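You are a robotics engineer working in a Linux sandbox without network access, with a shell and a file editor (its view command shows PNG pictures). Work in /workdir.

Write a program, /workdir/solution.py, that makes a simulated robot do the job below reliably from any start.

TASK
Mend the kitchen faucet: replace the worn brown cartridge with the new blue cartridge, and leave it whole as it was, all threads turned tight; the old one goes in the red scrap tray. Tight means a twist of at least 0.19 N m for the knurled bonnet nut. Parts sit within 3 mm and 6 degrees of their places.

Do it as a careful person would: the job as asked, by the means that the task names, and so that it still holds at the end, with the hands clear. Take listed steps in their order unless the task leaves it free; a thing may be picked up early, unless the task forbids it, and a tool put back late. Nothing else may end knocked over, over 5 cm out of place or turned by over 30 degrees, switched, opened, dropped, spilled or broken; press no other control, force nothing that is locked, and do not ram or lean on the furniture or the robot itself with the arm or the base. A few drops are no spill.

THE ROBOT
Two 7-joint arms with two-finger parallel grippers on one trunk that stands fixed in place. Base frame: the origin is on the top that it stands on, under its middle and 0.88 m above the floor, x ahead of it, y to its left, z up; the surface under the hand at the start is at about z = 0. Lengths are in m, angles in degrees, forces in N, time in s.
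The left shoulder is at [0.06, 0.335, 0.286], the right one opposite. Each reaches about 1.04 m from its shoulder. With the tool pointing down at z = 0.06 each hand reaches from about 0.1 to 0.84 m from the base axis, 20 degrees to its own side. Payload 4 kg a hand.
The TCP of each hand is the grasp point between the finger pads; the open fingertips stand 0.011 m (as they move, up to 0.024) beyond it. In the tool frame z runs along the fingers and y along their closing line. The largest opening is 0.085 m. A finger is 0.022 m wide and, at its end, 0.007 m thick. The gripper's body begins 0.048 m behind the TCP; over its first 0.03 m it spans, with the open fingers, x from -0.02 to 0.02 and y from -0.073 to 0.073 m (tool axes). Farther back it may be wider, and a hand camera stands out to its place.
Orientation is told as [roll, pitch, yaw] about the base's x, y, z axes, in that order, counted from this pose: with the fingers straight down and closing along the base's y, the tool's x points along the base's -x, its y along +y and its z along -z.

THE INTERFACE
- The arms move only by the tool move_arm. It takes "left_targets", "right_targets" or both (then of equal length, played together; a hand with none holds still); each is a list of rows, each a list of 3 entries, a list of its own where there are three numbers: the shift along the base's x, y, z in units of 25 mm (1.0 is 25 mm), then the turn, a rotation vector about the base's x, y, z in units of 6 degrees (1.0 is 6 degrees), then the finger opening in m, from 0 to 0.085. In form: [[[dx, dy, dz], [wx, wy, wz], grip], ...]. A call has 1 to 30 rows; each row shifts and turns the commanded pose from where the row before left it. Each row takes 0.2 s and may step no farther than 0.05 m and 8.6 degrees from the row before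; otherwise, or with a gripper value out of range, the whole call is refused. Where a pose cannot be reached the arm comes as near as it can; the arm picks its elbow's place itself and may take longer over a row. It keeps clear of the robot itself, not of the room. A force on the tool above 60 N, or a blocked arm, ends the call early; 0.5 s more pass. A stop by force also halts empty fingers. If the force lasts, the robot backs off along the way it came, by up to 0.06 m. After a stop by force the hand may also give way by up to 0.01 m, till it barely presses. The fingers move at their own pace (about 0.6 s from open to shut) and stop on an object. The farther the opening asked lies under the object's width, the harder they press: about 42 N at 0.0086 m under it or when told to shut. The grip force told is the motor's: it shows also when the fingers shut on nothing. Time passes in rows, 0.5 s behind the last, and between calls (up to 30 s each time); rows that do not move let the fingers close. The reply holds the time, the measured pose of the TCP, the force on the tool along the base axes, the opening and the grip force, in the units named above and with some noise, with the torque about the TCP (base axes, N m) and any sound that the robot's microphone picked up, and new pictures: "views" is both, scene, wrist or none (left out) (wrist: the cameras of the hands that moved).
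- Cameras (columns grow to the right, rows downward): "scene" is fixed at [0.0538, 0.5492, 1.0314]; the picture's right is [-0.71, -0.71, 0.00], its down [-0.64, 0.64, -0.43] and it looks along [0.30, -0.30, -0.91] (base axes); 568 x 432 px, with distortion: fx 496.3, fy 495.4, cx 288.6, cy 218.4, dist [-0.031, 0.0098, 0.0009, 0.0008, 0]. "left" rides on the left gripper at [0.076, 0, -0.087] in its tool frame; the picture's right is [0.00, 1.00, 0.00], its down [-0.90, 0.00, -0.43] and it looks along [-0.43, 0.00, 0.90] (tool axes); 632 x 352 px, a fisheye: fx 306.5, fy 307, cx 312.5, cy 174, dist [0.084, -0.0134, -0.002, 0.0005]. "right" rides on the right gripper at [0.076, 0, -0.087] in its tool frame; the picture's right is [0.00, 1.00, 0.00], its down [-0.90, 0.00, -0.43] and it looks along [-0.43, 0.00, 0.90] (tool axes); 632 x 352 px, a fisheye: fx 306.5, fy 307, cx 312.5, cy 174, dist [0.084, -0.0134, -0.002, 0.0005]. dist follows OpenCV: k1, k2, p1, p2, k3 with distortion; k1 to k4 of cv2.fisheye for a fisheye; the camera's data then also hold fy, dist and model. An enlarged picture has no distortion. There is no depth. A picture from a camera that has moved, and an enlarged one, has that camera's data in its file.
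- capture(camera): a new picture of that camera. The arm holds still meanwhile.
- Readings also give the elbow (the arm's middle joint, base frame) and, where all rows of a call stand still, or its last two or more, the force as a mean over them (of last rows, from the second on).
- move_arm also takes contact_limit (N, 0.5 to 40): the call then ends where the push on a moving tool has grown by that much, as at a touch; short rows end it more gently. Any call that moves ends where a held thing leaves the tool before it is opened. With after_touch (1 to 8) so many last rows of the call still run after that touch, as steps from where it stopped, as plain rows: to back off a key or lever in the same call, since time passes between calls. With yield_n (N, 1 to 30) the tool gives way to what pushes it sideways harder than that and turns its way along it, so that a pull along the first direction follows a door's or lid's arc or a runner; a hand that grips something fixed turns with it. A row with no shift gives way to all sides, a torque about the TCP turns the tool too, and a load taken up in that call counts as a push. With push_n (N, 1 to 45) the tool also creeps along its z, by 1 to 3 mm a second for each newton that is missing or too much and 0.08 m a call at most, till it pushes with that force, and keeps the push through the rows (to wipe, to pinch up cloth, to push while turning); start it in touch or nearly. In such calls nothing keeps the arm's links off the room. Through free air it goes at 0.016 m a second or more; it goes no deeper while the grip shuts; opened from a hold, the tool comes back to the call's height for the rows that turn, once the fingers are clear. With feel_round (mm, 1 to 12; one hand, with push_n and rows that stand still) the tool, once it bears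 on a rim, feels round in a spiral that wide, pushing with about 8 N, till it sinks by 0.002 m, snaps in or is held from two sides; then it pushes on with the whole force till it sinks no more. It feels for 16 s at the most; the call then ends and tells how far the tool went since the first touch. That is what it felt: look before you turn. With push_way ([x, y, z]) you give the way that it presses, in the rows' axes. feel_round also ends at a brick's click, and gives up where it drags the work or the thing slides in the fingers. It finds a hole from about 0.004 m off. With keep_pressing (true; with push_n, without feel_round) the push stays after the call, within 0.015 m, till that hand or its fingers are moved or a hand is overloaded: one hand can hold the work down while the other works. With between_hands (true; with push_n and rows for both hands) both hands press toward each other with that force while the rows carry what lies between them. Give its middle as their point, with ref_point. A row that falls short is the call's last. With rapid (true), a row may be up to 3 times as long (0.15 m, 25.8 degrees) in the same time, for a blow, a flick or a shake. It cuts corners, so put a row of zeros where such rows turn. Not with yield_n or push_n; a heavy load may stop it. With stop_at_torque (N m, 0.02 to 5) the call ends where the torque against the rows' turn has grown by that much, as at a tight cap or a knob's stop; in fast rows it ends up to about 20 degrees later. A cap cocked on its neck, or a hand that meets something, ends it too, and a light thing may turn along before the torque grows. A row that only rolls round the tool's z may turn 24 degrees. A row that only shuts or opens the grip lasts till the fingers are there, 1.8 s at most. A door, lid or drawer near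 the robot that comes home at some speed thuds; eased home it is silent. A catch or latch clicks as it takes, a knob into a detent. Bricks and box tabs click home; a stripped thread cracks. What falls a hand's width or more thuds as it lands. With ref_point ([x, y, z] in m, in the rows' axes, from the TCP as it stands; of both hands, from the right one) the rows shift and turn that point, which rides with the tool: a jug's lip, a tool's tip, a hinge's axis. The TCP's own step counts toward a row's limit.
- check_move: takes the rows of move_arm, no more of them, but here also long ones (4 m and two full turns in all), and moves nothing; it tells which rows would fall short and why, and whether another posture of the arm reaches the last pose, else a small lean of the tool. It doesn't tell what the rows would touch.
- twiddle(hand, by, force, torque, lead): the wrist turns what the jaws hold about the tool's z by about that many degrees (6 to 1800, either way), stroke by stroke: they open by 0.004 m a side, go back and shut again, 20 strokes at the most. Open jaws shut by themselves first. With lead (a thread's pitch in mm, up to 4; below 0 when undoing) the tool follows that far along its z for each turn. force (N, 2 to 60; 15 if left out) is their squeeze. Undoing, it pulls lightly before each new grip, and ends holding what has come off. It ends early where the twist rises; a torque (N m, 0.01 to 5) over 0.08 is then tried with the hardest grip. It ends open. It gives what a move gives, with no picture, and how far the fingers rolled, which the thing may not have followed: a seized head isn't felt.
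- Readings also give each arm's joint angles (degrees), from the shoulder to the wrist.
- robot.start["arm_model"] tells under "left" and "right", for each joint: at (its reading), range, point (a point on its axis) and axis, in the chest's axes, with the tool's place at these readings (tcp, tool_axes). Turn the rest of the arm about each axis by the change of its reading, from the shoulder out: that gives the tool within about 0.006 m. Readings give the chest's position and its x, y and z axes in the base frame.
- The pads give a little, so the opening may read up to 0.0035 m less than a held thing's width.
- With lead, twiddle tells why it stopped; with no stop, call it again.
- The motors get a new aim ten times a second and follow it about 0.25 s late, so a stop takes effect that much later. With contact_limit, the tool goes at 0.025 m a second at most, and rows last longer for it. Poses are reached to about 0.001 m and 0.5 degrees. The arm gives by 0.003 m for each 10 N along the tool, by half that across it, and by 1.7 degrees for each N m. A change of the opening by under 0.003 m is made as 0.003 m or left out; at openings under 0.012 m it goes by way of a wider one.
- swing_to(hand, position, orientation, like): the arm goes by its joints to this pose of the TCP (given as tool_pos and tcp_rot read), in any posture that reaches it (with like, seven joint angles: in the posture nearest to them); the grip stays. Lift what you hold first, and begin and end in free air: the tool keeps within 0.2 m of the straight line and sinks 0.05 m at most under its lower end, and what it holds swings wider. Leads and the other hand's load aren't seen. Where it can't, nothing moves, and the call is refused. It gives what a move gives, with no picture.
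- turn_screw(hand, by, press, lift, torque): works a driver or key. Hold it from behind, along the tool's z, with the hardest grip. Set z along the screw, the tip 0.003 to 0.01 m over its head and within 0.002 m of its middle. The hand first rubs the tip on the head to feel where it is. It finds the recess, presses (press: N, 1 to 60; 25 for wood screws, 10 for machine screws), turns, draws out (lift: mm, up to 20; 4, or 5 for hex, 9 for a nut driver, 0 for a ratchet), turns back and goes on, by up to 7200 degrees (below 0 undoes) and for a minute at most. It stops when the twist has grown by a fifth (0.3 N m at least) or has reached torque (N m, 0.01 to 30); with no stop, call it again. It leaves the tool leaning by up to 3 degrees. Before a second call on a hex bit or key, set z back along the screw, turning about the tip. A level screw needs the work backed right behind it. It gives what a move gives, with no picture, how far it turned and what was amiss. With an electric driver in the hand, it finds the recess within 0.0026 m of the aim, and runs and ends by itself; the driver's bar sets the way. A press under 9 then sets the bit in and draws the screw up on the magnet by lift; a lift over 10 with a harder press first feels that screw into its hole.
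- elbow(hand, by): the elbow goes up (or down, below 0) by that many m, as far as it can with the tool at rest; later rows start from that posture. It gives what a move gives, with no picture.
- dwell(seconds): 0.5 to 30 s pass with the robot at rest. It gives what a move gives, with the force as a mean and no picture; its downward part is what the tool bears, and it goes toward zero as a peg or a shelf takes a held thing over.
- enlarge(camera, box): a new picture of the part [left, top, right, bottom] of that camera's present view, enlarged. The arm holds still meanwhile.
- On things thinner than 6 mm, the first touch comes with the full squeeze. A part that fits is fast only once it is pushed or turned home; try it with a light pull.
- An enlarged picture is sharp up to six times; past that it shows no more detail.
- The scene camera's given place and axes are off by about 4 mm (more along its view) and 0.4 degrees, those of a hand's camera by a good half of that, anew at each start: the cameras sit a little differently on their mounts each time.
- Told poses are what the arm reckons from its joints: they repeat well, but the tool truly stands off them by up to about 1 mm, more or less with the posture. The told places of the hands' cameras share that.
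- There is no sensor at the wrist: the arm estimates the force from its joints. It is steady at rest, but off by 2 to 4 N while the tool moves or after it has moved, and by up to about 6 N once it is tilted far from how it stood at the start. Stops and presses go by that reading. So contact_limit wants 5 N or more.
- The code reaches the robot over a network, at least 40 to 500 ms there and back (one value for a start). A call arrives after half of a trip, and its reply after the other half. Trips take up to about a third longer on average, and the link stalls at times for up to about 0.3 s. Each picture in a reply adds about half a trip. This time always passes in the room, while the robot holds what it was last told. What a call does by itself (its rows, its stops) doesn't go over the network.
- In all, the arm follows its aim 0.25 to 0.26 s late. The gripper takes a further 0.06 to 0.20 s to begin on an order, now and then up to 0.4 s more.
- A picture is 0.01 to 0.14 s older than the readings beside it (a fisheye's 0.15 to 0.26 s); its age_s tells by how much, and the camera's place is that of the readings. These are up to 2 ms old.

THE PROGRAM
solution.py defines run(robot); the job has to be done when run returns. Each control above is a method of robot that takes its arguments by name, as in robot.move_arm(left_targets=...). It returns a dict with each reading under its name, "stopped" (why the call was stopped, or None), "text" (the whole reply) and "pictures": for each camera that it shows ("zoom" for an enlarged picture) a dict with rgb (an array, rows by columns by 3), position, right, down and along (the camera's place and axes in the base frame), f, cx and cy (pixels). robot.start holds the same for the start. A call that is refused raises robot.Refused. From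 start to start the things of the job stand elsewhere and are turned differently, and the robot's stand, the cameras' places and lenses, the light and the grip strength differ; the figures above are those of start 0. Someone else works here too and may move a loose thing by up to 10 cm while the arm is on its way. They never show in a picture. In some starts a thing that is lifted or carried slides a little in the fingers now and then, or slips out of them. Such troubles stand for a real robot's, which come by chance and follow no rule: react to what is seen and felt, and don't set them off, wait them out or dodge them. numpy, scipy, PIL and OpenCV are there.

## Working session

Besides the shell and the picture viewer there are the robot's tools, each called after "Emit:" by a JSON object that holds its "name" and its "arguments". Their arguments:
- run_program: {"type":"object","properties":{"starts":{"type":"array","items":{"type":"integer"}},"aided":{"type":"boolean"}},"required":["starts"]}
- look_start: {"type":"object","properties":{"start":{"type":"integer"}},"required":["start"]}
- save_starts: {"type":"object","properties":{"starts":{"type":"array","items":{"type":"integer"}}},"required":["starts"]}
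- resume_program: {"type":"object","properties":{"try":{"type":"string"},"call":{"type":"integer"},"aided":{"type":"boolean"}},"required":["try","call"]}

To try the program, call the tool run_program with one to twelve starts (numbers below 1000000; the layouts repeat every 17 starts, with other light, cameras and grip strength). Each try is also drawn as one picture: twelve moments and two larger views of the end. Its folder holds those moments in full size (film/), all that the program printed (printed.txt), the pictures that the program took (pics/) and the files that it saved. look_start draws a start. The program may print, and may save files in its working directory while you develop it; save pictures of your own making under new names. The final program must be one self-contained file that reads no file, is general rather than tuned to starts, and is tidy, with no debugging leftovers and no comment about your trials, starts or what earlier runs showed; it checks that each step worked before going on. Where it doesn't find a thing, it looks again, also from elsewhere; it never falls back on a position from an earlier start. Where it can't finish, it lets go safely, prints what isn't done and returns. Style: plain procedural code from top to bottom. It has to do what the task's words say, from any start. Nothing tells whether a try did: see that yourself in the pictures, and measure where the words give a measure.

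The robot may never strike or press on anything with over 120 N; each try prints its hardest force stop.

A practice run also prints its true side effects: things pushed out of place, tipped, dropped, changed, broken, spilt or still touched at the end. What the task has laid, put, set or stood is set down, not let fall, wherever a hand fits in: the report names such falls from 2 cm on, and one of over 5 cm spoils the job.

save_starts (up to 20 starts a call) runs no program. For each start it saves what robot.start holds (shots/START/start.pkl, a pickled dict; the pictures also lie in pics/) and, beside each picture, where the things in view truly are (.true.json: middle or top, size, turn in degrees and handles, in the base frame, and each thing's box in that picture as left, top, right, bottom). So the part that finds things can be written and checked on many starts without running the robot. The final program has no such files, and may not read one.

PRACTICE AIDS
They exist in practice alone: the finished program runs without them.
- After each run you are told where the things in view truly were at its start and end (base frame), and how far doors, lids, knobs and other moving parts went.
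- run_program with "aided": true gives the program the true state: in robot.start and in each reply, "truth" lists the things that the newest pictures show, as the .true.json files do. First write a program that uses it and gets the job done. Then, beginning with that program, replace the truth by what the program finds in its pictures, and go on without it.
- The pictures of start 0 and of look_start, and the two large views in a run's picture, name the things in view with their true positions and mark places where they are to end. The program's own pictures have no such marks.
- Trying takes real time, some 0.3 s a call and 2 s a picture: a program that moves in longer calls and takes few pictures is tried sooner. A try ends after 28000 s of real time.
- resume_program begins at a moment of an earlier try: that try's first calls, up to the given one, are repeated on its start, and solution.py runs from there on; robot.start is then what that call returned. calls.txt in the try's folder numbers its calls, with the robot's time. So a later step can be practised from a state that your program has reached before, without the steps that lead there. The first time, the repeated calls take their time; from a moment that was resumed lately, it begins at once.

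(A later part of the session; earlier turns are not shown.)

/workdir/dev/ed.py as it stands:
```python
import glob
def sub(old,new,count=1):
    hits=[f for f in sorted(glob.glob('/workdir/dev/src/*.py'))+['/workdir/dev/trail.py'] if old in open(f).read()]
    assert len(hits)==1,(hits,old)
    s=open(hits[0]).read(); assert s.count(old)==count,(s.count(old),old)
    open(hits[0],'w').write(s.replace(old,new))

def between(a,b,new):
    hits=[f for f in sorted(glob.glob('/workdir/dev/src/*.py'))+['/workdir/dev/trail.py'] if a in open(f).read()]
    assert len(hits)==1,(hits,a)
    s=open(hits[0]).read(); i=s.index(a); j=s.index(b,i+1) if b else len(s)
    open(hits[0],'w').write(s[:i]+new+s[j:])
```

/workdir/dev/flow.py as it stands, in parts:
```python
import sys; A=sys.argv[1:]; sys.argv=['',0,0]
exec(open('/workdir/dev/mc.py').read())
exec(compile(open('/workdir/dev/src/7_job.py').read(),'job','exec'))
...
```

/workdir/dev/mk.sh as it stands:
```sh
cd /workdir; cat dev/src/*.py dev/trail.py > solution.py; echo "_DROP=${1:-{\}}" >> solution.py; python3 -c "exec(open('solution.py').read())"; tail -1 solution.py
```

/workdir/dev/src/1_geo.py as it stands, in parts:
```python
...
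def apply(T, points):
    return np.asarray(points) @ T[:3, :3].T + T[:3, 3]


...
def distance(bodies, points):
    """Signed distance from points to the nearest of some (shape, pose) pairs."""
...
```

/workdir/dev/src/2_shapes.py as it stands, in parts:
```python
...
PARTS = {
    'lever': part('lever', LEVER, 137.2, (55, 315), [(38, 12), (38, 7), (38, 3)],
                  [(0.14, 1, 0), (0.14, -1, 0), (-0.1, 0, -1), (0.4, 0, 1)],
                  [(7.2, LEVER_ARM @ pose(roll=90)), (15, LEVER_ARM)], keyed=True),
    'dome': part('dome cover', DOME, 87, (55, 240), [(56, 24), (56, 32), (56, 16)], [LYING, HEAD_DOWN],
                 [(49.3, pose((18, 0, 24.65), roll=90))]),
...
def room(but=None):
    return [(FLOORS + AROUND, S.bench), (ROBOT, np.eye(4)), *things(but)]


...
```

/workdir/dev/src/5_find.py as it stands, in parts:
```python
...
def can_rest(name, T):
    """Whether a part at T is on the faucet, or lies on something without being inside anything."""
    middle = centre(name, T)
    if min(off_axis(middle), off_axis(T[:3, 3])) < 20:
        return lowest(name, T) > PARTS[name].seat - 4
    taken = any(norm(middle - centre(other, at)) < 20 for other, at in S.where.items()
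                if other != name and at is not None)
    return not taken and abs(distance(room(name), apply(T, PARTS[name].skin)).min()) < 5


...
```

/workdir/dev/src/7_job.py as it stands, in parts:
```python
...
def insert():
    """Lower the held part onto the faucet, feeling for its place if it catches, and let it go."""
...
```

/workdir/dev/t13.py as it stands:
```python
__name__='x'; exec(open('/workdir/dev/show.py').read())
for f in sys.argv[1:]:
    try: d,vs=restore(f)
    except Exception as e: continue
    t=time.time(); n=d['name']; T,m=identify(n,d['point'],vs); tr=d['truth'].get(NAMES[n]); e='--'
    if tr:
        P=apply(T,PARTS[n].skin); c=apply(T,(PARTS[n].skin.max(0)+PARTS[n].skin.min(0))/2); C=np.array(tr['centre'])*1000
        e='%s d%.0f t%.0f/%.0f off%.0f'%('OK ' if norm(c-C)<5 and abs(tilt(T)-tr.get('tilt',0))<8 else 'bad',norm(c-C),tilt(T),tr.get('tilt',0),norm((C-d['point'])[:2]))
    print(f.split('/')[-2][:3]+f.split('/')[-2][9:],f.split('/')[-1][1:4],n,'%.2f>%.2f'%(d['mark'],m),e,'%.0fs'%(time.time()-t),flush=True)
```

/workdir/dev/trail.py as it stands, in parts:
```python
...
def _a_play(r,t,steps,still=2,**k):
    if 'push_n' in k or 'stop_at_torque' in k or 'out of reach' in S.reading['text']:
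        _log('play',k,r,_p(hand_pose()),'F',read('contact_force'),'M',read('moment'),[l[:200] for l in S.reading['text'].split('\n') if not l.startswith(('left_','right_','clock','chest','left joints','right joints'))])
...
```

```bash
cd /workdir && python3 - <<'E'
import sys; sys.path.insert(0,'/workdir/dev')
from ed import *
sub("return not taken and abs(distance(room(name), apply(T, PARTS[name].skin)).min()) < 5","return not taken and -8 < distance(room(name), apply(T, PARTS[name].skin)).min() < 5")
sub("if 'push_n' in k or 'stop_at_torque' in k or","if 'push_n' in k or 'stop_at_torque' in k or len(steps)==24 and not any(steps[0][:5]) or")
E
sh dev/mk.sh; python3 dev/flow.py 3; (ls runs/02[01]*/d*_ident_*.pkl | xargs -P1 -n 35 python3 dev/t13.py > /tmp/t13.txt 2>&1 &)
```

```text
_DROP={}
Trying anew: the lever does not snap home.Traceback (most recent call last):
  File "/workdir/dev/flow.py", line 19, in <module>
    for s in [*[(take_off,n) for n in order[:4]],(scrap,'old'),*[(put_on,n) for n in ('new','ring','nut','dome','lever')],(scrap,'old')]: persist(*s); unwind()
                                                                                                                                          ~~~~~~~^^^^
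  File "job", line 216, in persist
  File "/workdir/dev/src/5_find.py", line 239, in review
    locate(other)
    ~~~~~~^^^^^^^
  File "/workdir/dev/src/5_find.py", line 202, in locate
    T, mark = inspect(name, place)
              ~~~~~~~^^^^^^^^^^^^^
  File "/workdir/dev/src/5_find.py", line 178, in inspect
    T, mark = identify(name, point, look_round(point))
              ~~~~~~~~^^^^^^^^^^^^^^^^^^^^^^^^^^^^^^^^
  File "/workdir/dev/src/5_find.py", line 152, in identify
    guesses += unlike(slide(name, lying, shifts, views, others), 45)[:4]
                      ~~~~~^^^^^^^^^^^^^^^^^^^^^^^^^^^^^^^^^^^^
  File "/workdir/dev/src/3_see.py", line 147, in slide
    gx, gy = view.slopes
             ^^^^^^^^^^^
AttributeError: 'int' object has no attribute 'slopes'
```

Emit:
{"name": "run_program", "arguments": {"starts": [213,217,220,221,222,223,224,225,226,227,228,229], "aided": true}}

```text
start 213: the program ran to its end; ended at 713 s after 371 calls; force stops 0; side effects: none; picture: runs/025_start213/film.png
truly, at the start (base frame, m): new blue cartridge middle [0.421, 0.139, 0.053], turned -53.0 degrees; dome cover middle [0.441, 0.332, 0.112], turned -103.0 degrees; lever handle middle [0.408, 0.34, 0.155], turned -103.0 degrees; red scrap tray top [0.364, 0.052, 0.019], turned -103.0 degrees; tape measure middle [0.61, -0.101, 0.38], turned -123.0 degrees; carpenters pencil middle [0.58, -0.207, 0.364], turned 170.0 degrees; sander switch middle [0.531, -0.026, 0.108], turned to -25.0 degrees (shut -25.0, open 25.0); faucet body middle [0.394, 0.343, 0.058], turned -103.0 degrees; line laser middle [0.67, 0.152, 0.408], turned 167.0 degrees; line laser switch middle [0.68, 0.15, 0.463], turned to -25.0 degrees (shut -25.0, open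 25.0); faucet job board middle [0.431, 0.334, 0.015], turned -103.0 degrees; voltage pen middle [0.721, 0.376, 0.37], turned 167.0 degrees; moisture meter middle [0.741, 0.474, 0.373], turned 167.0 degrees; laser measure middle [0.7, 0.278, 0.374], turned 167.0 degrees; red scrap tray middle [0.364, 0.052, 0.029], turned -103.0 degrees; orbital sander middle [0.571, -0.05, 0.078], turned 77.0 degrees
truly, at the end (base frame, m): dome cover middle [0.442, 0.332, 0.112], turned -104.0 degrees; lever handle middle [0.409, 0.341, 0.156], turned -105.0 degrees; worn brown cartridge middle [0.362, 0.054, 0.057], turned -103.0 degrees; red scrap tray top [0.364, 0.052, 0.019], turned -103.0 degrees; faucet body middle [0.395, 0.343, 0.058], turned -104.0 degrees; faucet job board middle [0.431, 0.334, 0.015], turned -103.0 degrees; laser measure middle [0.7, 0.278, 0.374], turned 167.0 degrees; laser measure button middle [0.716, 0.275, 0.391], slid to -0.0 (shut 0.0, open 0.003); voltage pen middle [0.721, 0.376, 0.37], turned 167.0 degrees; line laser middle [0.67, 0.152, 0.408], turned 167.0 degrees; faucet leaflet middle [0.683, 0.294, 0.133], turned -103.0 degrees; voltage pen button middle [0.767, 0.365, 0.383], slid to -0.0 (shut 0.0, open 0.003); line laser switch middle [0.68, 0.15, 0.463], turned to -25.0 degrees (shut -25.0, open 25.0); moisture meter middle [0.741, 0.474, 0.373], turned 167.0 degrees; outlet tester middle [0.611, 0.032, 0.377], turned -103.0 degrees; red scrap tray middle [0.364, 0.052, 0.029], turned -103.0 degrees
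truly, parts that move: sander switch turns from -25 (shut) to 25 (open) degrees: -25 at the start, -25 to -25 on the way, -25 at the end; line laser switch turns from -25 (shut) to 25 (open) degrees: -25 at the start, -25 to -25 on the way, -25 at the end; laser measure button slides from 0 (shut) to 3 (open) mm: -0 at the start, -0 to -0 on the way, -0 at the end; voltage pen button slides from 0 (shut) to 3 (open) mm: -0 at the start, -0 to -0 on the way, -0 at the end; stud finder button slides from 0 (shut) to 3 (open) mm: -0 at the start, -0 to -0 on the way, -0 at the end; sanding pad turns from 0 (shut) to 360 (open) degrees: -0 at the start, -0 to -0 on the way, -0 at the end; spares drawer slides from 0 (shut) to 133 (open) mm: 0 at the start, 0 to 0 on the way, 0 at the end; sander battery gauge button slides from 0 (shut) to 2 (open) mm: -0 at the start, -0 to -0 on the way, -0 at the end
The faucet is mended.

start 217: the program ran to its end; ended at 773 s after 397 calls; force stops 0; side effects: none; picture: runs/025_start217/film.png
truly, at the start (base frame, m): new blue cartridge middle [0.441, -0.454, 0.053], turned 62.0 degrees; dome cover middle [0.389, -0.274, 0.112], turned -82.0 degrees; lever handle middle [0.355, -0.278, 0.155], turned -82.0 degrees; red scrap tray top [0.417, -0.562, 0.019], turned -82.0 degrees; stud finder middle [0.608, 0.087, 0.376], turned -172.0 degrees; moisture meter middle [0.618, -0.033, 0.373], turned -172.0 degrees; stud finder button middle [0.623, 0.089, 0.395], slid to -0.0 (shut 0.0, open 0.003); voltage pen middle [0.635, -0.132, 0.37], turned -172.0 degrees; outlet tester middle [0.655, -0.492, 0.377], turned -82.0 degrees; line laser middle [0.667, -0.36, 0.408], turned -172.0 degrees; voltage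 pen button middle [0.682, -0.126, 0.383], slid to -0.0 (shut 0.0, open 0.003); line laser switch middle [0.677, -0.358, 0.463], turned to -25.0 degrees (shut -25.0, open 25.0); laser measure middle [0.65, -0.231, 0.374], turned -172.0 degrees; wedges drawer middle [0.586, 0.294, 0.385], slid to 0.0 (shut 0.0, open 0.133); spares drawer middle [0.586, 0.294, 0.307], slid to 0.0 (shut 0.0, open 0.133); laser measure button middle [0.666, -0.229, 0.391], slid to -0.0 (shut 0.0, open 0.003)
truly, at the end (base frame, m): new blue cartridge middle [0.388, -0.274, 0.117], turned -82.0 degrees; dome cover middle [0.39, -0.274, 0.112], turned -83.0 degrees; lever handle middle [0.356, -0.278, 0.156], turned -82.0 degrees; worn brown cartridge middle [0.416, -0.562, 0.057], turned -81.0 degrees; red scrap tray top [0.417, -0.562, 0.019], turned -82.0 degrees; faucet body middle [0.342, -0.28, 0.058], turned -82.0 degrees; faucet job board middle [0.379, -0.275, 0.015], turned -82.0 degrees; laser measure middle [0.65, -0.231, 0.374], turned -172.0 degrees; laser measure button middle [0.666, -0.229, 0.391], slid to -0.0 (shut 0.0, open 0.003); voltage pen middle [0.635, -0.132, 0.37], turned -172.0 degrees; line laser middle [0.667, -0.36, 0.408], turned -172.0 degrees; brads drawer middle [0.569, 0.424, 0.307], slid to -0.0 (shut 0.0, open 0.133); faucet leaflet middle [0.621, -0.184, 0.133], turned -84.0 degrees; voltage pen button middle [0.682, -0.126, 0.383], slid to -0.0 (shut 0.0, open 0.003); line laser switch middle [0.677, -0.358, 0.463], turned to -25.0 degrees (shut -25.0, open 25.0); moisture meter middle [0.618, -0.033, 0.373], turned -172.0 degrees
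truly, parts that move: stud finder button slides from 0 (shut) to 3 (open) mm: -0 at the start, -0 to -0 on the way, -0 at the end; voltage pen button slides from 0 (shut) to 3 (open) mm: -0 at the start, -0 to -0 on the way, -0 at the end; line laser switch turns from -25 (shut) to 25 (open) degrees: -25 at the start, -25 to -25 on the way, -25 at the end; wedges drawer slides from 0 (shut) to 133 (open) mm: 0 at the start, 0 to 0 on the way, 0 at the end; spares drawer slides from 0 (shut) to 133 (open) mm: 0 at the start, 0 to 0 on the way, 0 at the end; laser measure button slides from 0 (shut) to 3 (open) mm: -0 at the start, -0 to -0 on the way, -0 at the end; brads drawer slides from 0 (shut) to 133 (open) mm: -0 at the start, -0 to -0 on the way, -0 at the end; sander switch turns from -25 (shut) to 25 (open) degrees: -25 at the start, -25 to -25 on the way, -25 at the end
The faucet is mended.

start 220: the program ran to its end; ended at 845 s after 362 calls; force stops 0; side effects: none; picture: runs/025_start220/film.png
truly, at the start (base frame, m): new blue cartridge middle [0.437, -0.377, 0.053], turned -29.0 degrees; dome cover middle [0.358, -0.193, 0.112], turned -81.0 degrees; lever handle middle [0.325, -0.198, 0.155], turned -81.0 degrees; red scrap tray top [0.393, -0.481, 0.019], turned -81.0 degrees; voltage pen middle [0.6, -0.045, 0.37], turned -171.0 degrees; stud finder middle [0.569, 0.173, 0.376], turned -171.0 degrees; voltage pen button middle [0.647, -0.038, 0.383], slid to -0.0 (shut 0.0, open 0.003); laser measure middle [0.619, -0.143, 0.374], turned -171.0 degrees; laser measure button middle [0.634, -0.141, 0.391], slid to -0.0 (shut 0.0, open 0.003); outlet tester middle [0.629, -0.405, 0.377], turned -81.0 degrees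; faucet leaflet middle [0.593, -0.114, 0.133], turned -80.0 degrees; faucet body middle [0.311, -0.2, 0.058], turned -81.0 degrees; sander switch middle [0.578, -0.489, 0.108], turned to -25.0 degrees (shut -25.0, open 25.0); red scrap tray middle [0.393, -0.481, 0.029], turned -81.0 degrees; faucet job board middle [0.348, -0.194, 0.015], turned -81.0 degrees; line laser middle [0.639, -0.272, 0.408], turned -171.0 degrees
truly, at the end (base frame, m): new blue cartridge middle [0.357, -0.192, 0.117], turned -81.0 degrees; dome cover middle [0.359, -0.192, 0.112], turned -85.0 degrees; lever handle middle [0.325, -0.197, 0.156], turned -81.0 degrees; worn brown cartridge middle [0.392, -0.482, 0.057], turned -82.0 degrees; red scrap tray top [0.394, -0.48, 0.019], turned -81.0 degrees; faucet body middle [0.311, -0.2, 0.058], turned -81.0 degrees; faucet job board middle [0.348, -0.194, 0.015], turned -81.0 degrees; laser measure middle [0.619, -0.143, 0.374], turned -171.0 degrees; voltage pen middle [0.6, -0.045, 0.37], turned -171.0 degrees; spares drawer middle [0.542, 0.38, 0.307], slid to 0.0 (shut 0.0, open 0.133); faucet leaflet middle [0.593, -0.114, 0.133], turned -80.0 degrees; moisture meter middle [0.582, 0.053, 0.373], turned -171.0 degrees; outlet tester middle [0.629, -0.405, 0.377], turned -81.0 degrees; moisture meter button middle [0.609, 0.058, 0.389], slid to -0.0 (shut 0.0, open 0.003); red scrap tray middle [0.394, -0.48, 0.029], turned -81.0 degrees; glue block middle [0.17, 0.515, 0.018], turned -76.0 degrees
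truly, parts that move: voltage pen button slides from 0 (shut) to 3 (open) mm: -0 at the start, -0 to -0 on the way, -0 at the end; laser measure button slides from 0 (shut) to 3 (open) mm: -0 at the start, -0 to -0 on the way, -0 at the end; sander switch turns from -25 (shut) to 25 (open) degrees: -25 at the start, -25 to -25 on the way, -25 at the end; spares drawer slides from 0 (shut) to 133 (open) mm: 0 at the start, 0 to 0 on the way, 0 at the end; charged battery gauge button slides from 0 (shut) to 2 (open) mm: -0 at the start, -0 to -0 on the way, -0 at the end; sanding pad turns from 0 (shut) to 360 (open) degrees: -0 at the start, -0 to -0 on the way, -0 at the end; sander battery gauge button slides from 0 (shut) to 2 (open) mm: -0 at the start, -0 to -0 on the way, -0 at the end; flat battery gauge button slides from 0 (shut) to 2 (open) mm: -0 at the start, -0 to -0 on the way, -0 at the end
The faucet is mended.

start 221: the program ran to its end; ended at 776 s after 370 calls; force stops 0; side effects: none; picture: runs/025_start221/film.png
truly, at the start (base frame, m): new blue cartridge middle [0.199, 0.274, 0.053], turned -76.0 degrees; dome cover middle [0.318, 0.413, 0.112], turned -91.0 degrees; lever handle middle [0.285, 0.414, 0.155], turned -91.0 degrees; red scrap tray top [0.304, 0.123, 0.019], turned -91.0 degrees; tape measure middle [0.577, 0.027, 0.38], turned -111.0 degrees; voltage pen middle [0.582, 0.517, 0.37], turned 179.0 degrees; carpenters pencil middle [0.571, -0.083, 0.364], turned -178.0 degrees; laser measure middle [0.583, 0.417, 0.374], turned 179.0 degrees; sander switch middle [0.484, 0.083, 0.108], turned to -25.0 degrees (shut -25.0, open 25.0); moisture meter middle [0.581, 0.617, 0.373], turned 179.0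 degrees; outlet tester middle [0.549, 0.157, 0.377], turned -91.0 degrees; laser measure button middle [0.599, 0.417, 0.391], slid to -0.0 (shut 0.0, open 0.003); voltage pen button middle [0.63, 0.516, 0.383], slid to -0.0 (shut 0.0, open 0.003); moisture meter button middle [0.608, 0.617, 0.389], slid to -0.0 (shut 0.0, open 0.003); orbital sander middle [0.528, 0.068, 0.078], turned 89.0 degrees; staple gun lever middle [0.564, -0.138, 0.134], turned to -0.0 degrees (shut 0.0, open 24.0)
truly, at the end (base frame, m): dome cover middle [0.319, 0.413, 0.112], turned -91.0 degrees; lever handle middle [0.285, 0.414, 0.156], turned -90.0 degrees; worn brown cartridge middle [0.304, 0.121, 0.057], turned -91.0 degrees; red scrap tray top [0.304, 0.123, 0.019], turned -91.0 degrees; faucet body middle [0.27, 0.414, 0.058], turned -91.0 degrees; faucet job board middle [0.308, 0.413, 0.015], turned -91.0 degrees; laser measure middle [0.583, 0.417, 0.374], turned 179.0 degrees; laser measure button middle [0.599, 0.417, 0.391], slid to -0.0 (shut 0.0, open 0.003); voltage pen middle [0.582, 0.517, 0.37], turned 179.0 degrees; line laser middle [0.581, 0.287, 0.408], turned 179.0 degrees; faucet leaflet middle [0.555, 0.427, 0.133], turned -92.0 degrees; voltage pen button middle [0.63, 0.516, 0.383], slid to -0.0 (shut 0.0, open 0.003); line laser switch middle [0.591, 0.287, 0.463], turned to -25.0 degrees (shut -25.0, open 25.0); moisture meter middle [0.581, 0.617, 0.373], turned 179.0 degrees; outlet tester middle [0.549, 0.157, 0.377], turned -91.0 degrees; moisture meter button middle [0.608, 0.617, 0.389], slid to -0.0 (shut 0.0, open 0.003)
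truly, parts that move: sander switch turns from -25 (shut) to 25 (open) degrees: -25 at the start, -25 to -25 on the way, -25 at the end; laser measure button slides from 0 (shut) to 3 (open) mm: -0 at the start, -0 to -0 on the way, -0 at the end; voltage pen button slides from 0 (shut) to 3 (open) mm: -0 at the start, -0 to -0 on the way, -0 at the end; moisture meter button slides from 0 (shut) to 3 (open) mm: -0 at the start, -0 to -0 on the way, -0 at the end; staple gun lever turns from 0 (shut) to 24 (open) degrees: -0 at the start, -0 to -0 on the way, -0 at the end; line laser switch turns from -25 (shut) to 25 (open) degrees: -25 at the start, -25 to -25 on the way, -25 at the end; sanding pad turns from 0 (shut) to 360 (open) degrees: -0 at the start, -0 to -0 on the way, -0 at the end; sander battery gauge button slides from 0 (shut) to 2 (open) mm: -0 at the start, -0 to -0 on the way, -0 at the end
The faucet is mended.

start 222: the program ran to its end; ended at 794 s after 394 calls; force stops 0; side effects: none; picture: runs/025_start222/film.png
truly, at the start (base frame, m): new blue cartridge middle [0.367, 0.197, 0.053], turned 170.0 degrees; dome cover middle [0.344, 0.333, 0.112], turned -93.0 degrees; lever handle middle [0.31, 0.335, 0.155], turned -93.0 degrees; red scrap tray top [0.317, 0.044, 0.019], turned -93.0 degrees; moisture meter middle [0.615, 0.526, 0.373], turned 177.0 degrees; voltage pen middle [0.612, 0.426, 0.37], turned 177.0 degrees; outlet tester middle [0.564, 0.068, 0.377], turned -93.0 degrees; stud finder middle [0.627, 0.645, 0.376], turned 177.0 degrees; laser measure middle [0.609, 0.326, 0.374], turned 177.0 degrees; tape measure middle [0.586, -0.064, 0.38], turned -113.0 degrees; line laser middle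 [0.601, 0.196, 0.408], turned 177.0 degrees; carpenters pencil middle [0.575, -0.173, 0.364], turned 180.0 degrees; sander switch middle [0.496, -0.004, 0.108], turned to -25.0 degrees (shut -25.0, open 25.0); faucet leaflet middle [0.585, 0.326, 0.133], turned -92.0 degrees; orbital sander middle [0.539, -0.02, 0.078], turned 87.0 degrees; red scrap tray middle [0.317, 0.044, 0.029], turned -93.0 degrees
truly, at the end (base frame, m): dome cover middle [0.345, 0.333, 0.112], turned -93.0 degrees; lever handle middle [0.311, 0.335, 0.156], turned -93.0 degrees; worn brown cartridge middle [0.315, 0.043, 0.057], turned -94.0 degrees; red scrap tray top [0.317, 0.044, 0.019], turned -93.0 degrees; faucet body middle [0.296, 0.336, 0.058], turned -93.0 degrees; faucet job board middle [0.334, 0.334, 0.015], turned -93.0 degrees; laser measure middle [0.609, 0.326, 0.374], turned 177.0 degrees; line laser middle [0.601, 0.196, 0.408], turned 177.0 degrees; faucet leaflet middle [0.585, 0.326, 0.133], turned -92.0 degrees; outlet tester middle [0.564, 0.068, 0.377], turned -93.0 degrees; red scrap tray middle [0.317, 0.044, 0.029], turned -93.0 degrees; sander switch middle [0.496, -0.004, 0.108], turned to -25.0 degrees (shut -25.0, open 25.0)
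truly, parts that move: sander switch turns from -25 (shut) to 25 (open) degrees: -25 at the start, -25 to -25 on the way, -25 at the end; spares drawer slides from 0 (shut) to 133 (open) mm: 0 at the start, 0 to 0 on the way, 0 at the end; sanding pad turns from 0 (shut) to 360 (open) degrees: -0 at the start, -0 to -0 on the way, -0 at the end; sander battery gauge button slides from 0 (shut) to 2 (open) mm: -0 at the start, -0 to -0 on the way, -0 at the end; staple gun lever turns from 0 (shut) to 24 (open) degrees: -0 at the start, -0 to -0 on the way, -0 at the end
The faucet is mended.

start 223: the program ran to its end; ended at 1053 s after 483 calls; force stops 0; side effects: none; picture: runs/025_start223/film.png
truly, at the start (base frame, m): new blue cartridge middle [0.403, 0.186, 0.053], turned 49.0 degrees; dome cover middle [0.363, 0.348, 0.112], turned -97.0 degrees; lever handle middle [0.329, 0.352, 0.155], turned -97.0 degrees; red scrap tray top [0.319, 0.061, 0.019], turned -97.0 degrees; outlet tester middle [0.567, 0.07, 0.377], turned -97.0 degrees; tape measure middle [0.582, -0.062, 0.38], turned -117.0 degrees; line laser middle [0.612, 0.196, 0.408], turned 173.0 degrees; carpenters pencil middle [0.564, -0.171, 0.364], turned 176.0 degrees; line laser switch middle [0.622, 0.195, 0.463], turned to -25.0 degrees (shut -25.0, open 25.0); sander switch middle [0.495, 0.003, 0.108], turned to -25.0 degrees (shut -25.0, open 25.0); moisture meter middle [0.644, 0.525, 0.373], turned 173.0 degrees; voltage pen middle [0.636, 0.425, 0.37], turned 173.0 degrees; moisture meter button middle [0.672, 0.521, 0.389], slid to -0.0 (shut 0.0, open 0.003); stud finder middle [0.664, 0.643, 0.376], turned 173.0 degrees; laser measure middle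 [0.627, 0.325, 0.374], turned 173.0 degrees; voltage pen button middle [0.683, 0.419, 0.383], slid to -0.0 (shut 0.0, open 0.003)
truly, at the end (base frame, m): dome cover middle [0.364, 0.348, 0.112], turned -97.0 degrees; lever handle middle [0.33, 0.353, 0.156], turned -99.0 degrees; worn brown cartridge middle [0.317, 0.061, 0.057], turned -95.0 degrees; red scrap tray top [0.32, 0.061, 0.019], turned -97.0 degrees; faucet body middle [0.315, 0.354, 0.058], turned -97.0 degrees; faucet job board middle [0.353, 0.349, 0.015], turned -97.0 degrees; laser measure middle [0.627, 0.325, 0.374], turned 173.0 degrees; laser measure button middle [0.643, 0.323, 0.391], slid to -0.0 (shut 0.0, open 0.003); voltage pen middle [0.636, 0.425, 0.37], turned 173.0 degrees; line laser middle [0.612, 0.196, 0.408], turned 173.0 degrees; faucet leaflet middle [0.609, 0.343, 0.133], turned -97.0 degrees; voltage pen button middle [0.683, 0.419, 0.383], slid to -0.0 (shut 0.0, open 0.003); line laser switch middle [0.622, 0.195, 0.463], turned to -25.0 degrees (shut -25.0, open 25.0); moisture meter middle [0.644, 0.525, 0.373], turned 173.0 degrees; outlet tester middle [0.567, 0.07, 0.377], turned -97.0 degrees; moisture meter button middle [0.672, 0.521, 0.389], slid to -0.0 (shut 0.0, open 0.003)
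truly, parts that move: line laser switch turns from -25 (shut) to 25 (open) degrees: -25 at the start, -25 to -25 on the way, -25 at the end; sander switch turns from -25 (shut) to 25 (open) degrees: -25 at the start, -25 to -25 on the way, -25 at the end; moisture meter button slides from 0 (shut) to 3 (open) mm: -0 at the start, -0 to -0 on the way, -0 at the end; voltage pen button slides from 0 (shut) to 3 (open) mm: -0 at the start, -0 to -0 on the way, -0 at the end; laser measure button slides from 0 (shut) to 3 (open) mm: -0 at the start, -0 to -0 on the way, -0 at the end; spares drawer slides from 0 (shut) to 133 (open) mm: 0 at the start, 0 to 0 on the way, 0 at the end; sanding pad turns from 0 (shut) to 360 (open) degrees: -0 at the start, -0 to -0 on the way, -0 at the end; sander battery gauge button slides from 0 (shut) to 2 (open) mm: -0 at the start, -0 to -0 on the way, -0 at the end
The faucet is mended.

start 224: the program ran to its end; ended at 959 s after 489 calls; force stops 0; side effects: none; picture: runs/025_start224/film.png
truly, at the start (base frame, m): new blue cartridge middle [0.424, -0.281, 0.053], turned -164.0 degrees; dome cover middle [0.33, -0.219, 0.112], turned -83.0 degrees; lever handle middle [0.297, -0.223, 0.155], turned -83.0 degrees; red scrap tray top [0.353, -0.508, 0.019], turned -83.0 degrees; voltage pen middle [0.579, -0.081, 0.37], turned -173.0 degrees; moisture meter middle [0.564, 0.018, 0.373], turned -173.0 degrees; voltage pen button middle [0.626, -0.076, 0.383], slid to -0.0 (shut 0.0, open 0.003); laser measure middle [0.593, -0.181, 0.374], turned -173.0 degrees; laser measure button middle [0.608, -0.179, 0.391], slid to -0.0 (shut 0.0, open 0.003); outlet tester middle [0.592, -0.442, 0.377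], turned -83.0 degrees; stud finder middle [0.556, 0.137, 0.376], turned -173.0 degrees; stud finder button middle [0.571, 0.139, 0.395], slid to -0.0 (shut 0.0, open 0.003); tape measure middle [0.637, -0.568, 0.38], turned -103.0 degrees; carpenters pencil middle [0.645, -0.678, 0.364], turned -170.0 degrees; line laser middle [0.607, -0.31, 0.408], turned -173.0 degrees; line laser switch middle [0.617, -0.309, 0.463], turned to -25.0 degrees (shut -25.0, open 25.0)
truly, at the end (base frame, m): new blue cartridge middle [0.329, -0.219, 0.117], turned -84.0 degrees; dome cover middle [0.331, -0.218, 0.112], turned -83.0 degrees; lever handle middle [0.297, -0.222, 0.156], turned -84.0 degrees; worn brown cartridge middle [0.348, -0.508, 0.057], turned -84.0 degrees; red scrap tray top [0.354, -0.508, 0.019], turned -83.0 degrees; faucet body middle [0.283, -0.224, 0.058], turned -84.0 degrees; faucet job board middle [0.32, -0.22, 0.015], turned -83.0 degrees; laser measure middle [0.593, -0.181, 0.374], turned -173.0 degrees; wedges drawer middle [0.538, 0.346, 0.385], slid to 0.0 (shut 0.0, open 0.133); laser measure button middle [0.608, -0.179, 0.391], slid to -0.0 (shut 0.0, open 0.003); spares drawer middle [0.538, 0.346, 0.307], slid to 0.0 (shut 0.0, open 0.133); voltage pen middle [0.579, -0.081, 0.37], turned -173.0 degrees; line laser middle [0.607, -0.31, 0.408], turned -173.0 degrees; faucet leaflet middle [0.57, -0.135, 0.133], turned -84.0 degrees; voltage pen button middle [0.626, -0.076, 0.383], slid to -0.0 (shut 0.0, open 0.003); line laser switch middle [0.617, -0.309, 0.463], turned to -25.0 degrees (shut -25.0, open 25.0)
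truly, parts that move: voltage pen button slides from 0 (shut) to 3 (open) mm: -0 at the start, -0 to -0 on the way, -0 at the end; laser measure button slides from 0 (shut) to 3 (open) mm: -0 at the start, -0 to -0 on the way, -0 at the end; stud finder button slides from 0 (shut) to 3 (open) mm: -0 at the start, -0 to -0 on the way, -0 at the end; line laser switch turns from -25 (shut) to 25 (open) degrees: -25 at the start, -25 to -25 on the way, -25 at the end; sander switch turns from -25 (shut) to 25 (open) degrees: -25 at the start, -25 to -25 on the way, -25 at the end; spares drawer slides from 0 (shut) to 133 (open) mm: 0 at the start, 0 to 0 on the way, 0 at the end; staple gun lever turns from 0 (shut) to 24 (open) degrees: -0 at the start, -0 to -0 on the way, -0 at the end; sanding pad turns from 0 (shut) to 360 (open) degrees: -0 at the start, -0 to -0 on the way, -0 at the end
The faucet is mended.

start 225: the program ran to its end; ended at 839 s after 420 calls; force stops 0; side effects: none; picture: runs/025_start225/film.png
truly, at the start (base frame, m): new blue cartridge middle [0.443, -0.314, 0.053], turned 94.0 degrees; dome cover middle [0.378, -0.173, 0.112], turned -79.0 degrees; lever handle middle [0.345, -0.179, 0.155], turned -79.0 degrees; red scrap tray top [0.422, -0.46, 0.019], turned -79.0 degrees; moisture meter middle [0.595, 0.079, 0.373], turned -169.0 degrees; voltage pen middle [0.616, -0.019, 0.37], turned -169.0 degrees; laser measure middle [0.637, -0.116, 0.374], turned -169.0 degrees; voltage pen button middle [0.663, -0.01, 0.383], slid to -0.0 (shut 0.0, open 0.003); stud finder middle [0.578, 0.198, 0.376], turned -169.0 degrees; faucet body middle [0.331, -0.182, 0.058], turned -79.0 degrees; faucet leaflet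 middle [0.608, -0.075, 0.133], turned -80.0 degrees; outlet tester middle [0.655, -0.377, 0.377], turned -79.0 degrees; faucet job board middle [0.368, -0.175, 0.015], turned -79.0 degrees; line laser middle [0.661, -0.244, 0.408], turned -169.0 degrees; red scrap tray middle [0.422, -0.46, 0.029], turned -79.0 degrees; tape measure middle [0.709, -0.5, 0.38], turned -99.0 degrees
truly, at the end (base frame, m): new blue cartridge middle [0.377, -0.173, 0.117], turned -79.0 degrees; dome cover middle [0.379, -0.172, 0.112], turned -79.0 degrees; lever handle middle [0.345, -0.179, 0.156], turned -79.0 degrees; worn brown cartridge middle [0.419, -0.458, 0.057], turned -81.0 degrees; red scrap tray top [0.422, -0.46, 0.019], turned -79.0 degrees; faucet body middle [0.331, -0.182, 0.058], turned -80.0 degrees; faucet job board middle [0.368, -0.175, 0.015], turned -79.0 degrees; voltage pen middle [0.616, -0.019, 0.37], turned -169.0 degrees; line laser middle [0.661, -0.244, 0.408], turned -169.0 degrees; spares drawer middle [0.545, 0.405, 0.307], slid to 0.0 (shut 0.0, open 0.133); faucet leaflet middle [0.608, -0.075, 0.133], turned -80.0 degrees; moisture meter middle [0.595, 0.079, 0.373], turned -169.0 degrees; outlet tester middle [0.655, -0.377, 0.377], turned -79.0 degrees; red scrap tray middle [0.422, -0.46, 0.029], turned -79.0 degrees; glue block middle [0.17, 0.529, 0.018], turned -74.0 degrees; charged battery middle [0.341, 0.418, 0.026], turned -172.0 degrees
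truly, parts that move: voltage pen button slides from 0 (shut) to 3 (open) mm: -0 at the start, -0 to -0 on the way, -0 at the end; spares drawer slides from 0 (shut) to 133 (open) mm: 0 at the start, 0 to 0 on the way, 0 at the end; sander switch turns from -25 (shut) to 25 (open) degrees: -25 at the start, -25 to -25 on the way, -25 at the end; charged battery gauge button slides from 0 (shut) to 2 (open) mm: -0 at the start, -0 to -0 on the way, -0 at the end; sanding pad turns from 0 (shut) to 360 (open) degrees: -0 at the start, -0 to -0 on the way, -0 at the end; sander battery gauge button slides from 0 (shut) to 2 (open) mm: -0 at the start, -0 to -0 on the way, -0 at the end; flat battery gauge button slides from 0 (shut) to 2 (open) mm: -0 at the start, -0 to -0 on the way, -0 at the end
The faucet is mended.

start 226: the program ran to its end; ended at 875 s after 445 calls; force stops 0; side effects: none; picture: runs/025_start226/film.png
truly, at the start (base frame, m): new blue cartridge middle [0.278, 0.399, 0.053], turned -148.0 degrees; dome cover middle [0.216, 0.537, 0.112], turned -76.0 degrees; lever handle middle [0.184, 0.528, 0.155], turned -76.0 degrees; red scrap tray top [0.278, 0.253, 0.019], turned -76.0 degrees; line laser middle [0.503, 0.484, 0.408], turned -166.0 degrees; line laser switch middle [0.513, 0.487, 0.463], turned to -25.0 degrees (shut -25.0, open 25.0); outlet tester middle [0.506, 0.351, 0.377], turned -76.0 degrees; carpenters pencil middle [0.59, 0.124, 0.364], turned -163.0 degrees; laser measure middle [0.471, 0.61, 0.374], turned -166.0 degrees; laser measure button middle [0.486, 0.614, 0.391], slid to -0.0 (shut 0.0, open 0.003); tape measure middle [0.568, 0.232, 0.38], turned -96.0 degrees; voltage pen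 middle [0.444, 0.706, 0.37], turned -166.0 degrees; staple gun lever middle [0.598, 0.07, 0.134], turned to -0.0 degrees (shut 0.0, open 24.0); voltage pen button middle [0.49, 0.718, 0.383], slid to -0.0 (shut 0.0, open 0.003); sander switch middle [0.463, 0.262, 0.108], turned to -25.0 degrees (shut -25.0, open 25.0); filled panel middle [0.299, 0.03, 0.01], turned -73.0 degrees
truly, at the end (base frame, m): dome cover middle [0.217, 0.537, 0.112], turned -75.0 degrees; lever handle middle [0.184, 0.528, 0.156], turned -76.0 degrees; worn brown cartridge middle [0.28, 0.253, 0.057], turned -76.0 degrees; red scrap tray top [0.278, 0.253, 0.019], turned -76.0 degrees; faucet body middle [0.17, 0.525, 0.058], turned -76.0 degrees; faucet job board middle [0.206, 0.534, 0.015], turned -76.0 degrees; laser measure middle [0.471, 0.61, 0.374], turned -166.0 degrees; laser measure button middle [0.486, 0.614, 0.391], slid to -0.0 (shut 0.0, open 0.003); voltage pen middle [0.444, 0.706, 0.37], turned -166.0 degrees; line laser middle [0.503, 0.484, 0.408], turned -166.0 degrees; faucet leaflet middle [0.443, 0.649, 0.133], turned -76.0 degrees; voltage pen button middle [0.49, 0.718, 0.383], slid to -0.0 (shut 0.0, open 0.003); line laser switch middle [0.513, 0.487, 0.463], turned to -25.0 degrees (shut -25.0, open 25.0); moisture meter middle [0.416, 0.803, 0.373], turned -166.0 degrees; outlet tester middle [0.506, 0.351, 0.377], turned -76.0 degrees; moisture meter button middle [0.443, 0.809, 0.389], slid to -0.0 (shut 0.0, open 0.003)
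truly, parts that move: line laser switch turns from -25 (shut) to 25 (open) degrees: -25 at the start, -25 to -25 on the way, -25 at the end; laser measure button slides from 0 (shut) to 3 (open) mm: -0 at the start, -0 to -0 on the way, -0 at the end; staple gun lever turns from 0 (shut) to 24 (open) degrees: -0 at the start, -0 to -0 on the way, -0 at the end; voltage pen button slides from 0 (shut) to 3 (open) mm: -0 at the start, -0 to -0 on the way, -0 at the end; sander switch turns from -25 (shut) to 25 (open) degrees: -25 at the start, -25 to -25 on the way, -25 at the end; moisture meter button slides from 0 (shut) to 3 (open) mm: -0 at the start, -0 to -0 on the way, -0 at the end; sanding pad turns from 0 (shut) to 360 (open) degrees: -0 at the start, -0 to -0 on the way, -0 at the end; sander battery gauge button slides from 0 (shut) to 2 (open) mm: -0 at the start, -0 to -0 on the way, -0 at the end
The faucet is mended.

start 227: the program ran to its end; ended at 825 s after 387 calls; force stops 0; side effects: none; picture: runs/025_start227/film.png
truly, at the start (base frame, m): new blue cartridge middle [0.359, 0.2, 0.053], turned 44.0 degrees; dome cover middle [0.308, 0.393, 0.112], turned -85.0 degrees; lever handle middle [0.275, 0.39, 0.155], turned -85.0 degrees; red scrap tray top [0.325, 0.103, 0.019], turned -85.0 degrees; voltage pen middle [0.56, 0.525, 0.37], turned -175.0 degrees; sander switch middle [0.509, 0.083, 0.108], turned to -25.0 degrees (shut -25.0, open 25.0); tape measure middle [0.608, 0.037, 0.38], turned -105.0 degrees; moisture meter middle [0.548, 0.624, 0.373], turned -175.0 degrees; carpenters pencil middle [0.613, -0.073, 0.364], turned -172.0 degrees; laser measure middle [0.572, 0.425, 0.374], turned -175.0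 degrees; outlet tester middle [0.566, 0.164, 0.377], turned -85.0 degrees; laser measure button middle [0.587, 0.427, 0.391], slid to -0.0 (shut 0.0, open 0.003); voltage pen button middle [0.607, 0.529, 0.383], slid to -0.0 (shut 0.0, open 0.003); red scrap tray middle [0.325, 0.103, 0.029], turned -85.0 degrees; orbital sander middle [0.554, 0.073, 0.078], turned 95.0 degrees; stud finder middle [0.542, 0.744, 0.376], turned -175.0 degrees
truly, at the end (base frame, m): dome cover middle [0.31, 0.392, 0.112], turned -85.0 degrees; lever handle middle [0.276, 0.39, 0.156], turned -85.0 degrees; worn brown cartridge middle [0.324, 0.104, 0.057], turned -84.0 degrees; red scrap tray top [0.325, 0.103, 0.019], turned -85.0 degrees; faucet body middle [0.261, 0.389, 0.058], turned -85.0 degrees; faucet job board middle [0.299, 0.392, 0.015], turned -85.0 degrees; laser measure middle [0.572, 0.425, 0.374], turned -175.0 degrees; laser measure button middle [0.587, 0.427, 0.391], slid to -0.0 (shut 0.0, open 0.003); voltage pen middle [0.56, 0.525, 0.37], turned -175.0 degrees; line laser middle [0.584, 0.296, 0.408], turned -175.0 degrees; faucet leaflet middle [0.543, 0.456, 0.133], turned -87.0 degrees; voltage pen button middle [0.607, 0.529, 0.383], slid to -0.0 (shut 0.0, open 0.003); line laser switch middle [0.594, 0.297, 0.463], turned to -25.0 degrees (shut -25.0, open 25.0); moisture meter middle [0.548, 0.624, 0.373], turned -175.0 degrees; outlet tester middle [0.566, 0.164, 0.377], turned -85.0 degrees; red scrap tray middle [0.325, 0.103, 0.029], turned -85.0 degrees
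truly, parts that move: sander switch turns from -25 (shut) to 25 (open) degrees: -25 at the start, -25 to -25 on the way, -25 at the end; laser measure button slides from 0 (shut) to 3 (open) mm: -0 at the start, -0 to -0 on the way, -0 at the end; voltage pen button slides from 0 (shut) to 3 (open) mm: -0 at the start, -0 to -0 on the way, -0 at the end; line laser switch turns from -25 (shut) to 25 (open) degrees: -25 at the start, -25 to -25 on the way, -25 at the end; spares drawer slides from 0 (shut) to 133 (open) mm: 0 at the start, 0 to 0 on the way, 0 at the end; wedges drawer slides from 0 (shut) to 133 (open) mm: 0 at the start, 0 to 0 on the way, 0 at the end; sanding pad turns from 0 (shut) to 360 (open) degrees: -0 at the start, -0 to -0 on the way, -0 at the end; sander battery gauge button slides from 0 (shut) to 2 (open) mm: -0 at the start, -0 to -0 on the way, -0 at the end
The faucet is mended.

start 228: the program ran to its end; ended at 926 s after 429 calls; force stops 0; side effects: none; picture: runs/025_start228/film.png
truly, at the start (base frame, m): new blue cartridge middle [0.166, 0.186, 0.053], turned 178.0 degrees; dome cover middle [0.263, 0.383, 0.112], turned -88.0 degrees; lever handle middle [0.229, 0.382, 0.155], turned -88.0 degrees; red scrap tray top [0.263, 0.093, 0.019], turned -88.0 degrees; voltage pen middle [0.522, 0.5, 0.37], turned -178.0 degrees; outlet tester middle [0.507, 0.139, 0.377], turned -88.0 degrees; moisture meter middle [0.515, 0.6, 0.373], turned -178.0 degrees; laser measure middle [0.528, 0.4, 0.374], turned -178.0 degrees; laser measure button middle [0.544, 0.401, 0.391], slid to -0.0 (shut 0.0, open 0.003); carpenters pencil middle [0.54, -0.1, 0.364], turned -175.0 degrees; sander switch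 middle [0.446, 0.062, 0.108], turned to -25.0 degrees (shut -25.0, open 25.0); stud finder middle [0.516, 0.72, 0.376], turned -178.0 degrees; line laser middle [0.532, 0.27, 0.408], turned -178.0 degrees; line laser switch middle [0.542, 0.271, 0.463], turned to -25.0 degrees (shut -25.0, open 25.0); orbital sander middle [0.49, 0.049, 0.078], turned 92.0 degrees; faucet leaflet middle [0.498, 0.443, 0.133], turned -90.0 degrees
truly, at the end (base frame, m): dome cover middle [0.264, 0.384, 0.112], turned -79.0 degrees; lever handle middle [0.23, 0.382, 0.156], turned -89.0 degrees; worn brown cartridge middle [0.261, 0.092, 0.057], turned -81.0 degrees; red scrap tray top [0.264, 0.093, 0.019], turned -88.0 degrees; faucet body middle [0.215, 0.381, 0.058], turned -88.0 degrees; faucet job board middle [0.253, 0.383, 0.015], turned -88.0 degrees; laser measure middle [0.528, 0.4, 0.374], turned -178.0 degrees; laser measure button middle [0.544, 0.401, 0.391], slid to -0.0 (shut 0.0, open 0.003); voltage pen middle [0.522, 0.5, 0.37], turned -178.0 degrees; line laser middle [0.532, 0.27, 0.408], turned -178.0 degrees; faucet leaflet middle [0.498, 0.443, 0.133], turned -90.0 degrees; line laser switch middle [0.542, 0.271, 0.463], turned to -25.0 degrees (shut -25.0, open 25.0); outlet tester middle [0.507, 0.139, 0.377], turned -88.0 degrees; red scrap tray middle [0.264, 0.093, 0.029], turned -88.0 degrees; sander switch middle [0.446, 0.062, 0.108], turned to -25.0 degrees (shut -25.0, open 25.0)
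truly, parts that move: laser measure button slides from 0 (shut) to 3 (open) mm: -0 at the start, -0 to -0 on the way, -0 at the end; sander switch turns from -25 (shut) to 25 (open) degrees: -25 at the start, -25 to -25 on the way, -25 at the end; line laser switch turns from -25 (shut) to 25 (open) degrees: -25 at the start, -25 to -25 on the way, -25 at the end; spares drawer slides from 0 (shut) to 133 (open) mm: 0 at the start, 0 to 0 on the way, 0 at the end; sanding pad turns from 0 (shut) to 360 (open) degrees: -0 at the start, -0 to -0 on the way, -0 at the end; sander battery gauge button slides from 0 (shut) to 2 (open) mm: -0 at the start, -0 to -0 on the way, -0 at the end; staple gun lever turns from 0 (shut) to 24 (open) degrees: -0 at the start, -0 to -0 on the way, -0 at the end
The faucet is mended.

start 229: the program ran to its end; ended at 699 s after 371 calls; force stops 0; side effects: none; picture: runs/025_start229/film.png
truly, at the start (base frame, m): new blue cartridge middle [0.493, -0.361, 0.053], turned -130.0 degrees; dome cover middle [0.406, -0.206, 0.112], turned -80.0 degrees; lever handle middle [0.373, -0.211, 0.155], turned -80.0 degrees; red scrap tray top [0.445, -0.493, 0.019], turned -80.0 degrees; moisture meter middle [0.628, 0.043, 0.373], turned -170.0 degrees; voltage pen middle [0.647, -0.056, 0.37], turned -170.0 degrees; laser measure middle [0.666, -0.154, 0.374], turned -170.0 degrees; voltage pen button middle [0.694, -0.048, 0.383], slid to -0.0 (shut 0.0, open 0.003); stud finder middle [0.613, 0.162, 0.376], turned -170.0 degrees; tape measure middle [0.731, -0.538, 0.38], turned -100.0 degrees; faucet body middle [0.359, -0.214, 0.058], turned -80.0 degrees; line laser middle [0.688, -0.282, 0.408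], turned -170.0 degrees; faucet job board middle [0.397, -0.207, 0.015], turned -80.0 degrees; faucet leaflet middle [0.643, -0.137, 0.133], turned -80.0 degrees; sander switch middle [0.63, -0.5, 0.108], turned to -25.0 degrees (shut -25.0, open 25.0); red scrap tray middle [0.445, -0.493, 0.029], turned -80.0 degrees
truly, at the end (base frame, m): new blue cartridge middle [0.405, -0.206, 0.117], turned -80.0 degrees; dome cover middle [0.407, -0.206, 0.112], turned -80.0 degrees; lever handle middle [0.374, -0.211, 0.156], turned -81.0 degrees; worn brown cartridge middle [0.444, -0.492, 0.057], turned -79.0 degrees; red scrap tray top [0.445, -0.493, 0.019], turned -80.0 degrees; faucet body middle [0.359, -0.213, 0.058], turned -81.0 degrees; faucet job board middle [0.397, -0.207, 0.015], turned -80.0 degrees; laser measure middle [0.666, -0.154, 0.374], turned -170.0 degrees; voltage pen middle [0.647, -0.056, 0.37], turned -170.0 degrees; line laser middle [0.688, -0.282, 0.408], turned -170.0 degrees; faucet leaflet middle [0.643, -0.137, 0.133], turned -80.0 degrees; moisture meter middle [0.628, 0.043, 0.373], turned -170.0 degrees; spares drawer middle [0.584, 0.369, 0.307], slid to 0.0 (shut 0.0, open 0.133); red scrap tray middle [0.445, -0.493, 0.029], turned -80.0 degrees; glue block middle [0.211, 0.5, 0.018], turned -75.0 degrees; sander switch middle [0.63, -0.5, 0.108], turned to -25.0 degrees (shut -25.0, open 25.0)
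truly, parts that move: voltage pen button slides from 0 (shut) to 3 (open) mm: -0 at the start, -0 to -0 on the way, -0 at the end; sander switch turns from -25 (shut) to 25 (open) degrees: -25 at the start, -25 to -25 on the way, -25 at the end; spares drawer slides from 0 (shut) to 133 (open) mm: 0 at the start, 0 to 0 on the way, 0 at the end; charged battery gauge button slides from 0 (shut) to 2 (open) mm: -0 at the start, -0 to -0 on the way, -0 at the end; sanding pad turns from 0 (shut) to 360 (open) degrees: -0 at the start, -0 to -0 on the way, -0 at the end; sander battery gauge button slides from 0 (shut) to 2 (open) mm: -0 at the start, -0 to -0 on the way, -0 at the end; staple gun lever turns from 0 (shut) to 24 (open) degrees: -0 at the start, -0 to -0 on the way, -0 at the end
The faucet is mended.
```

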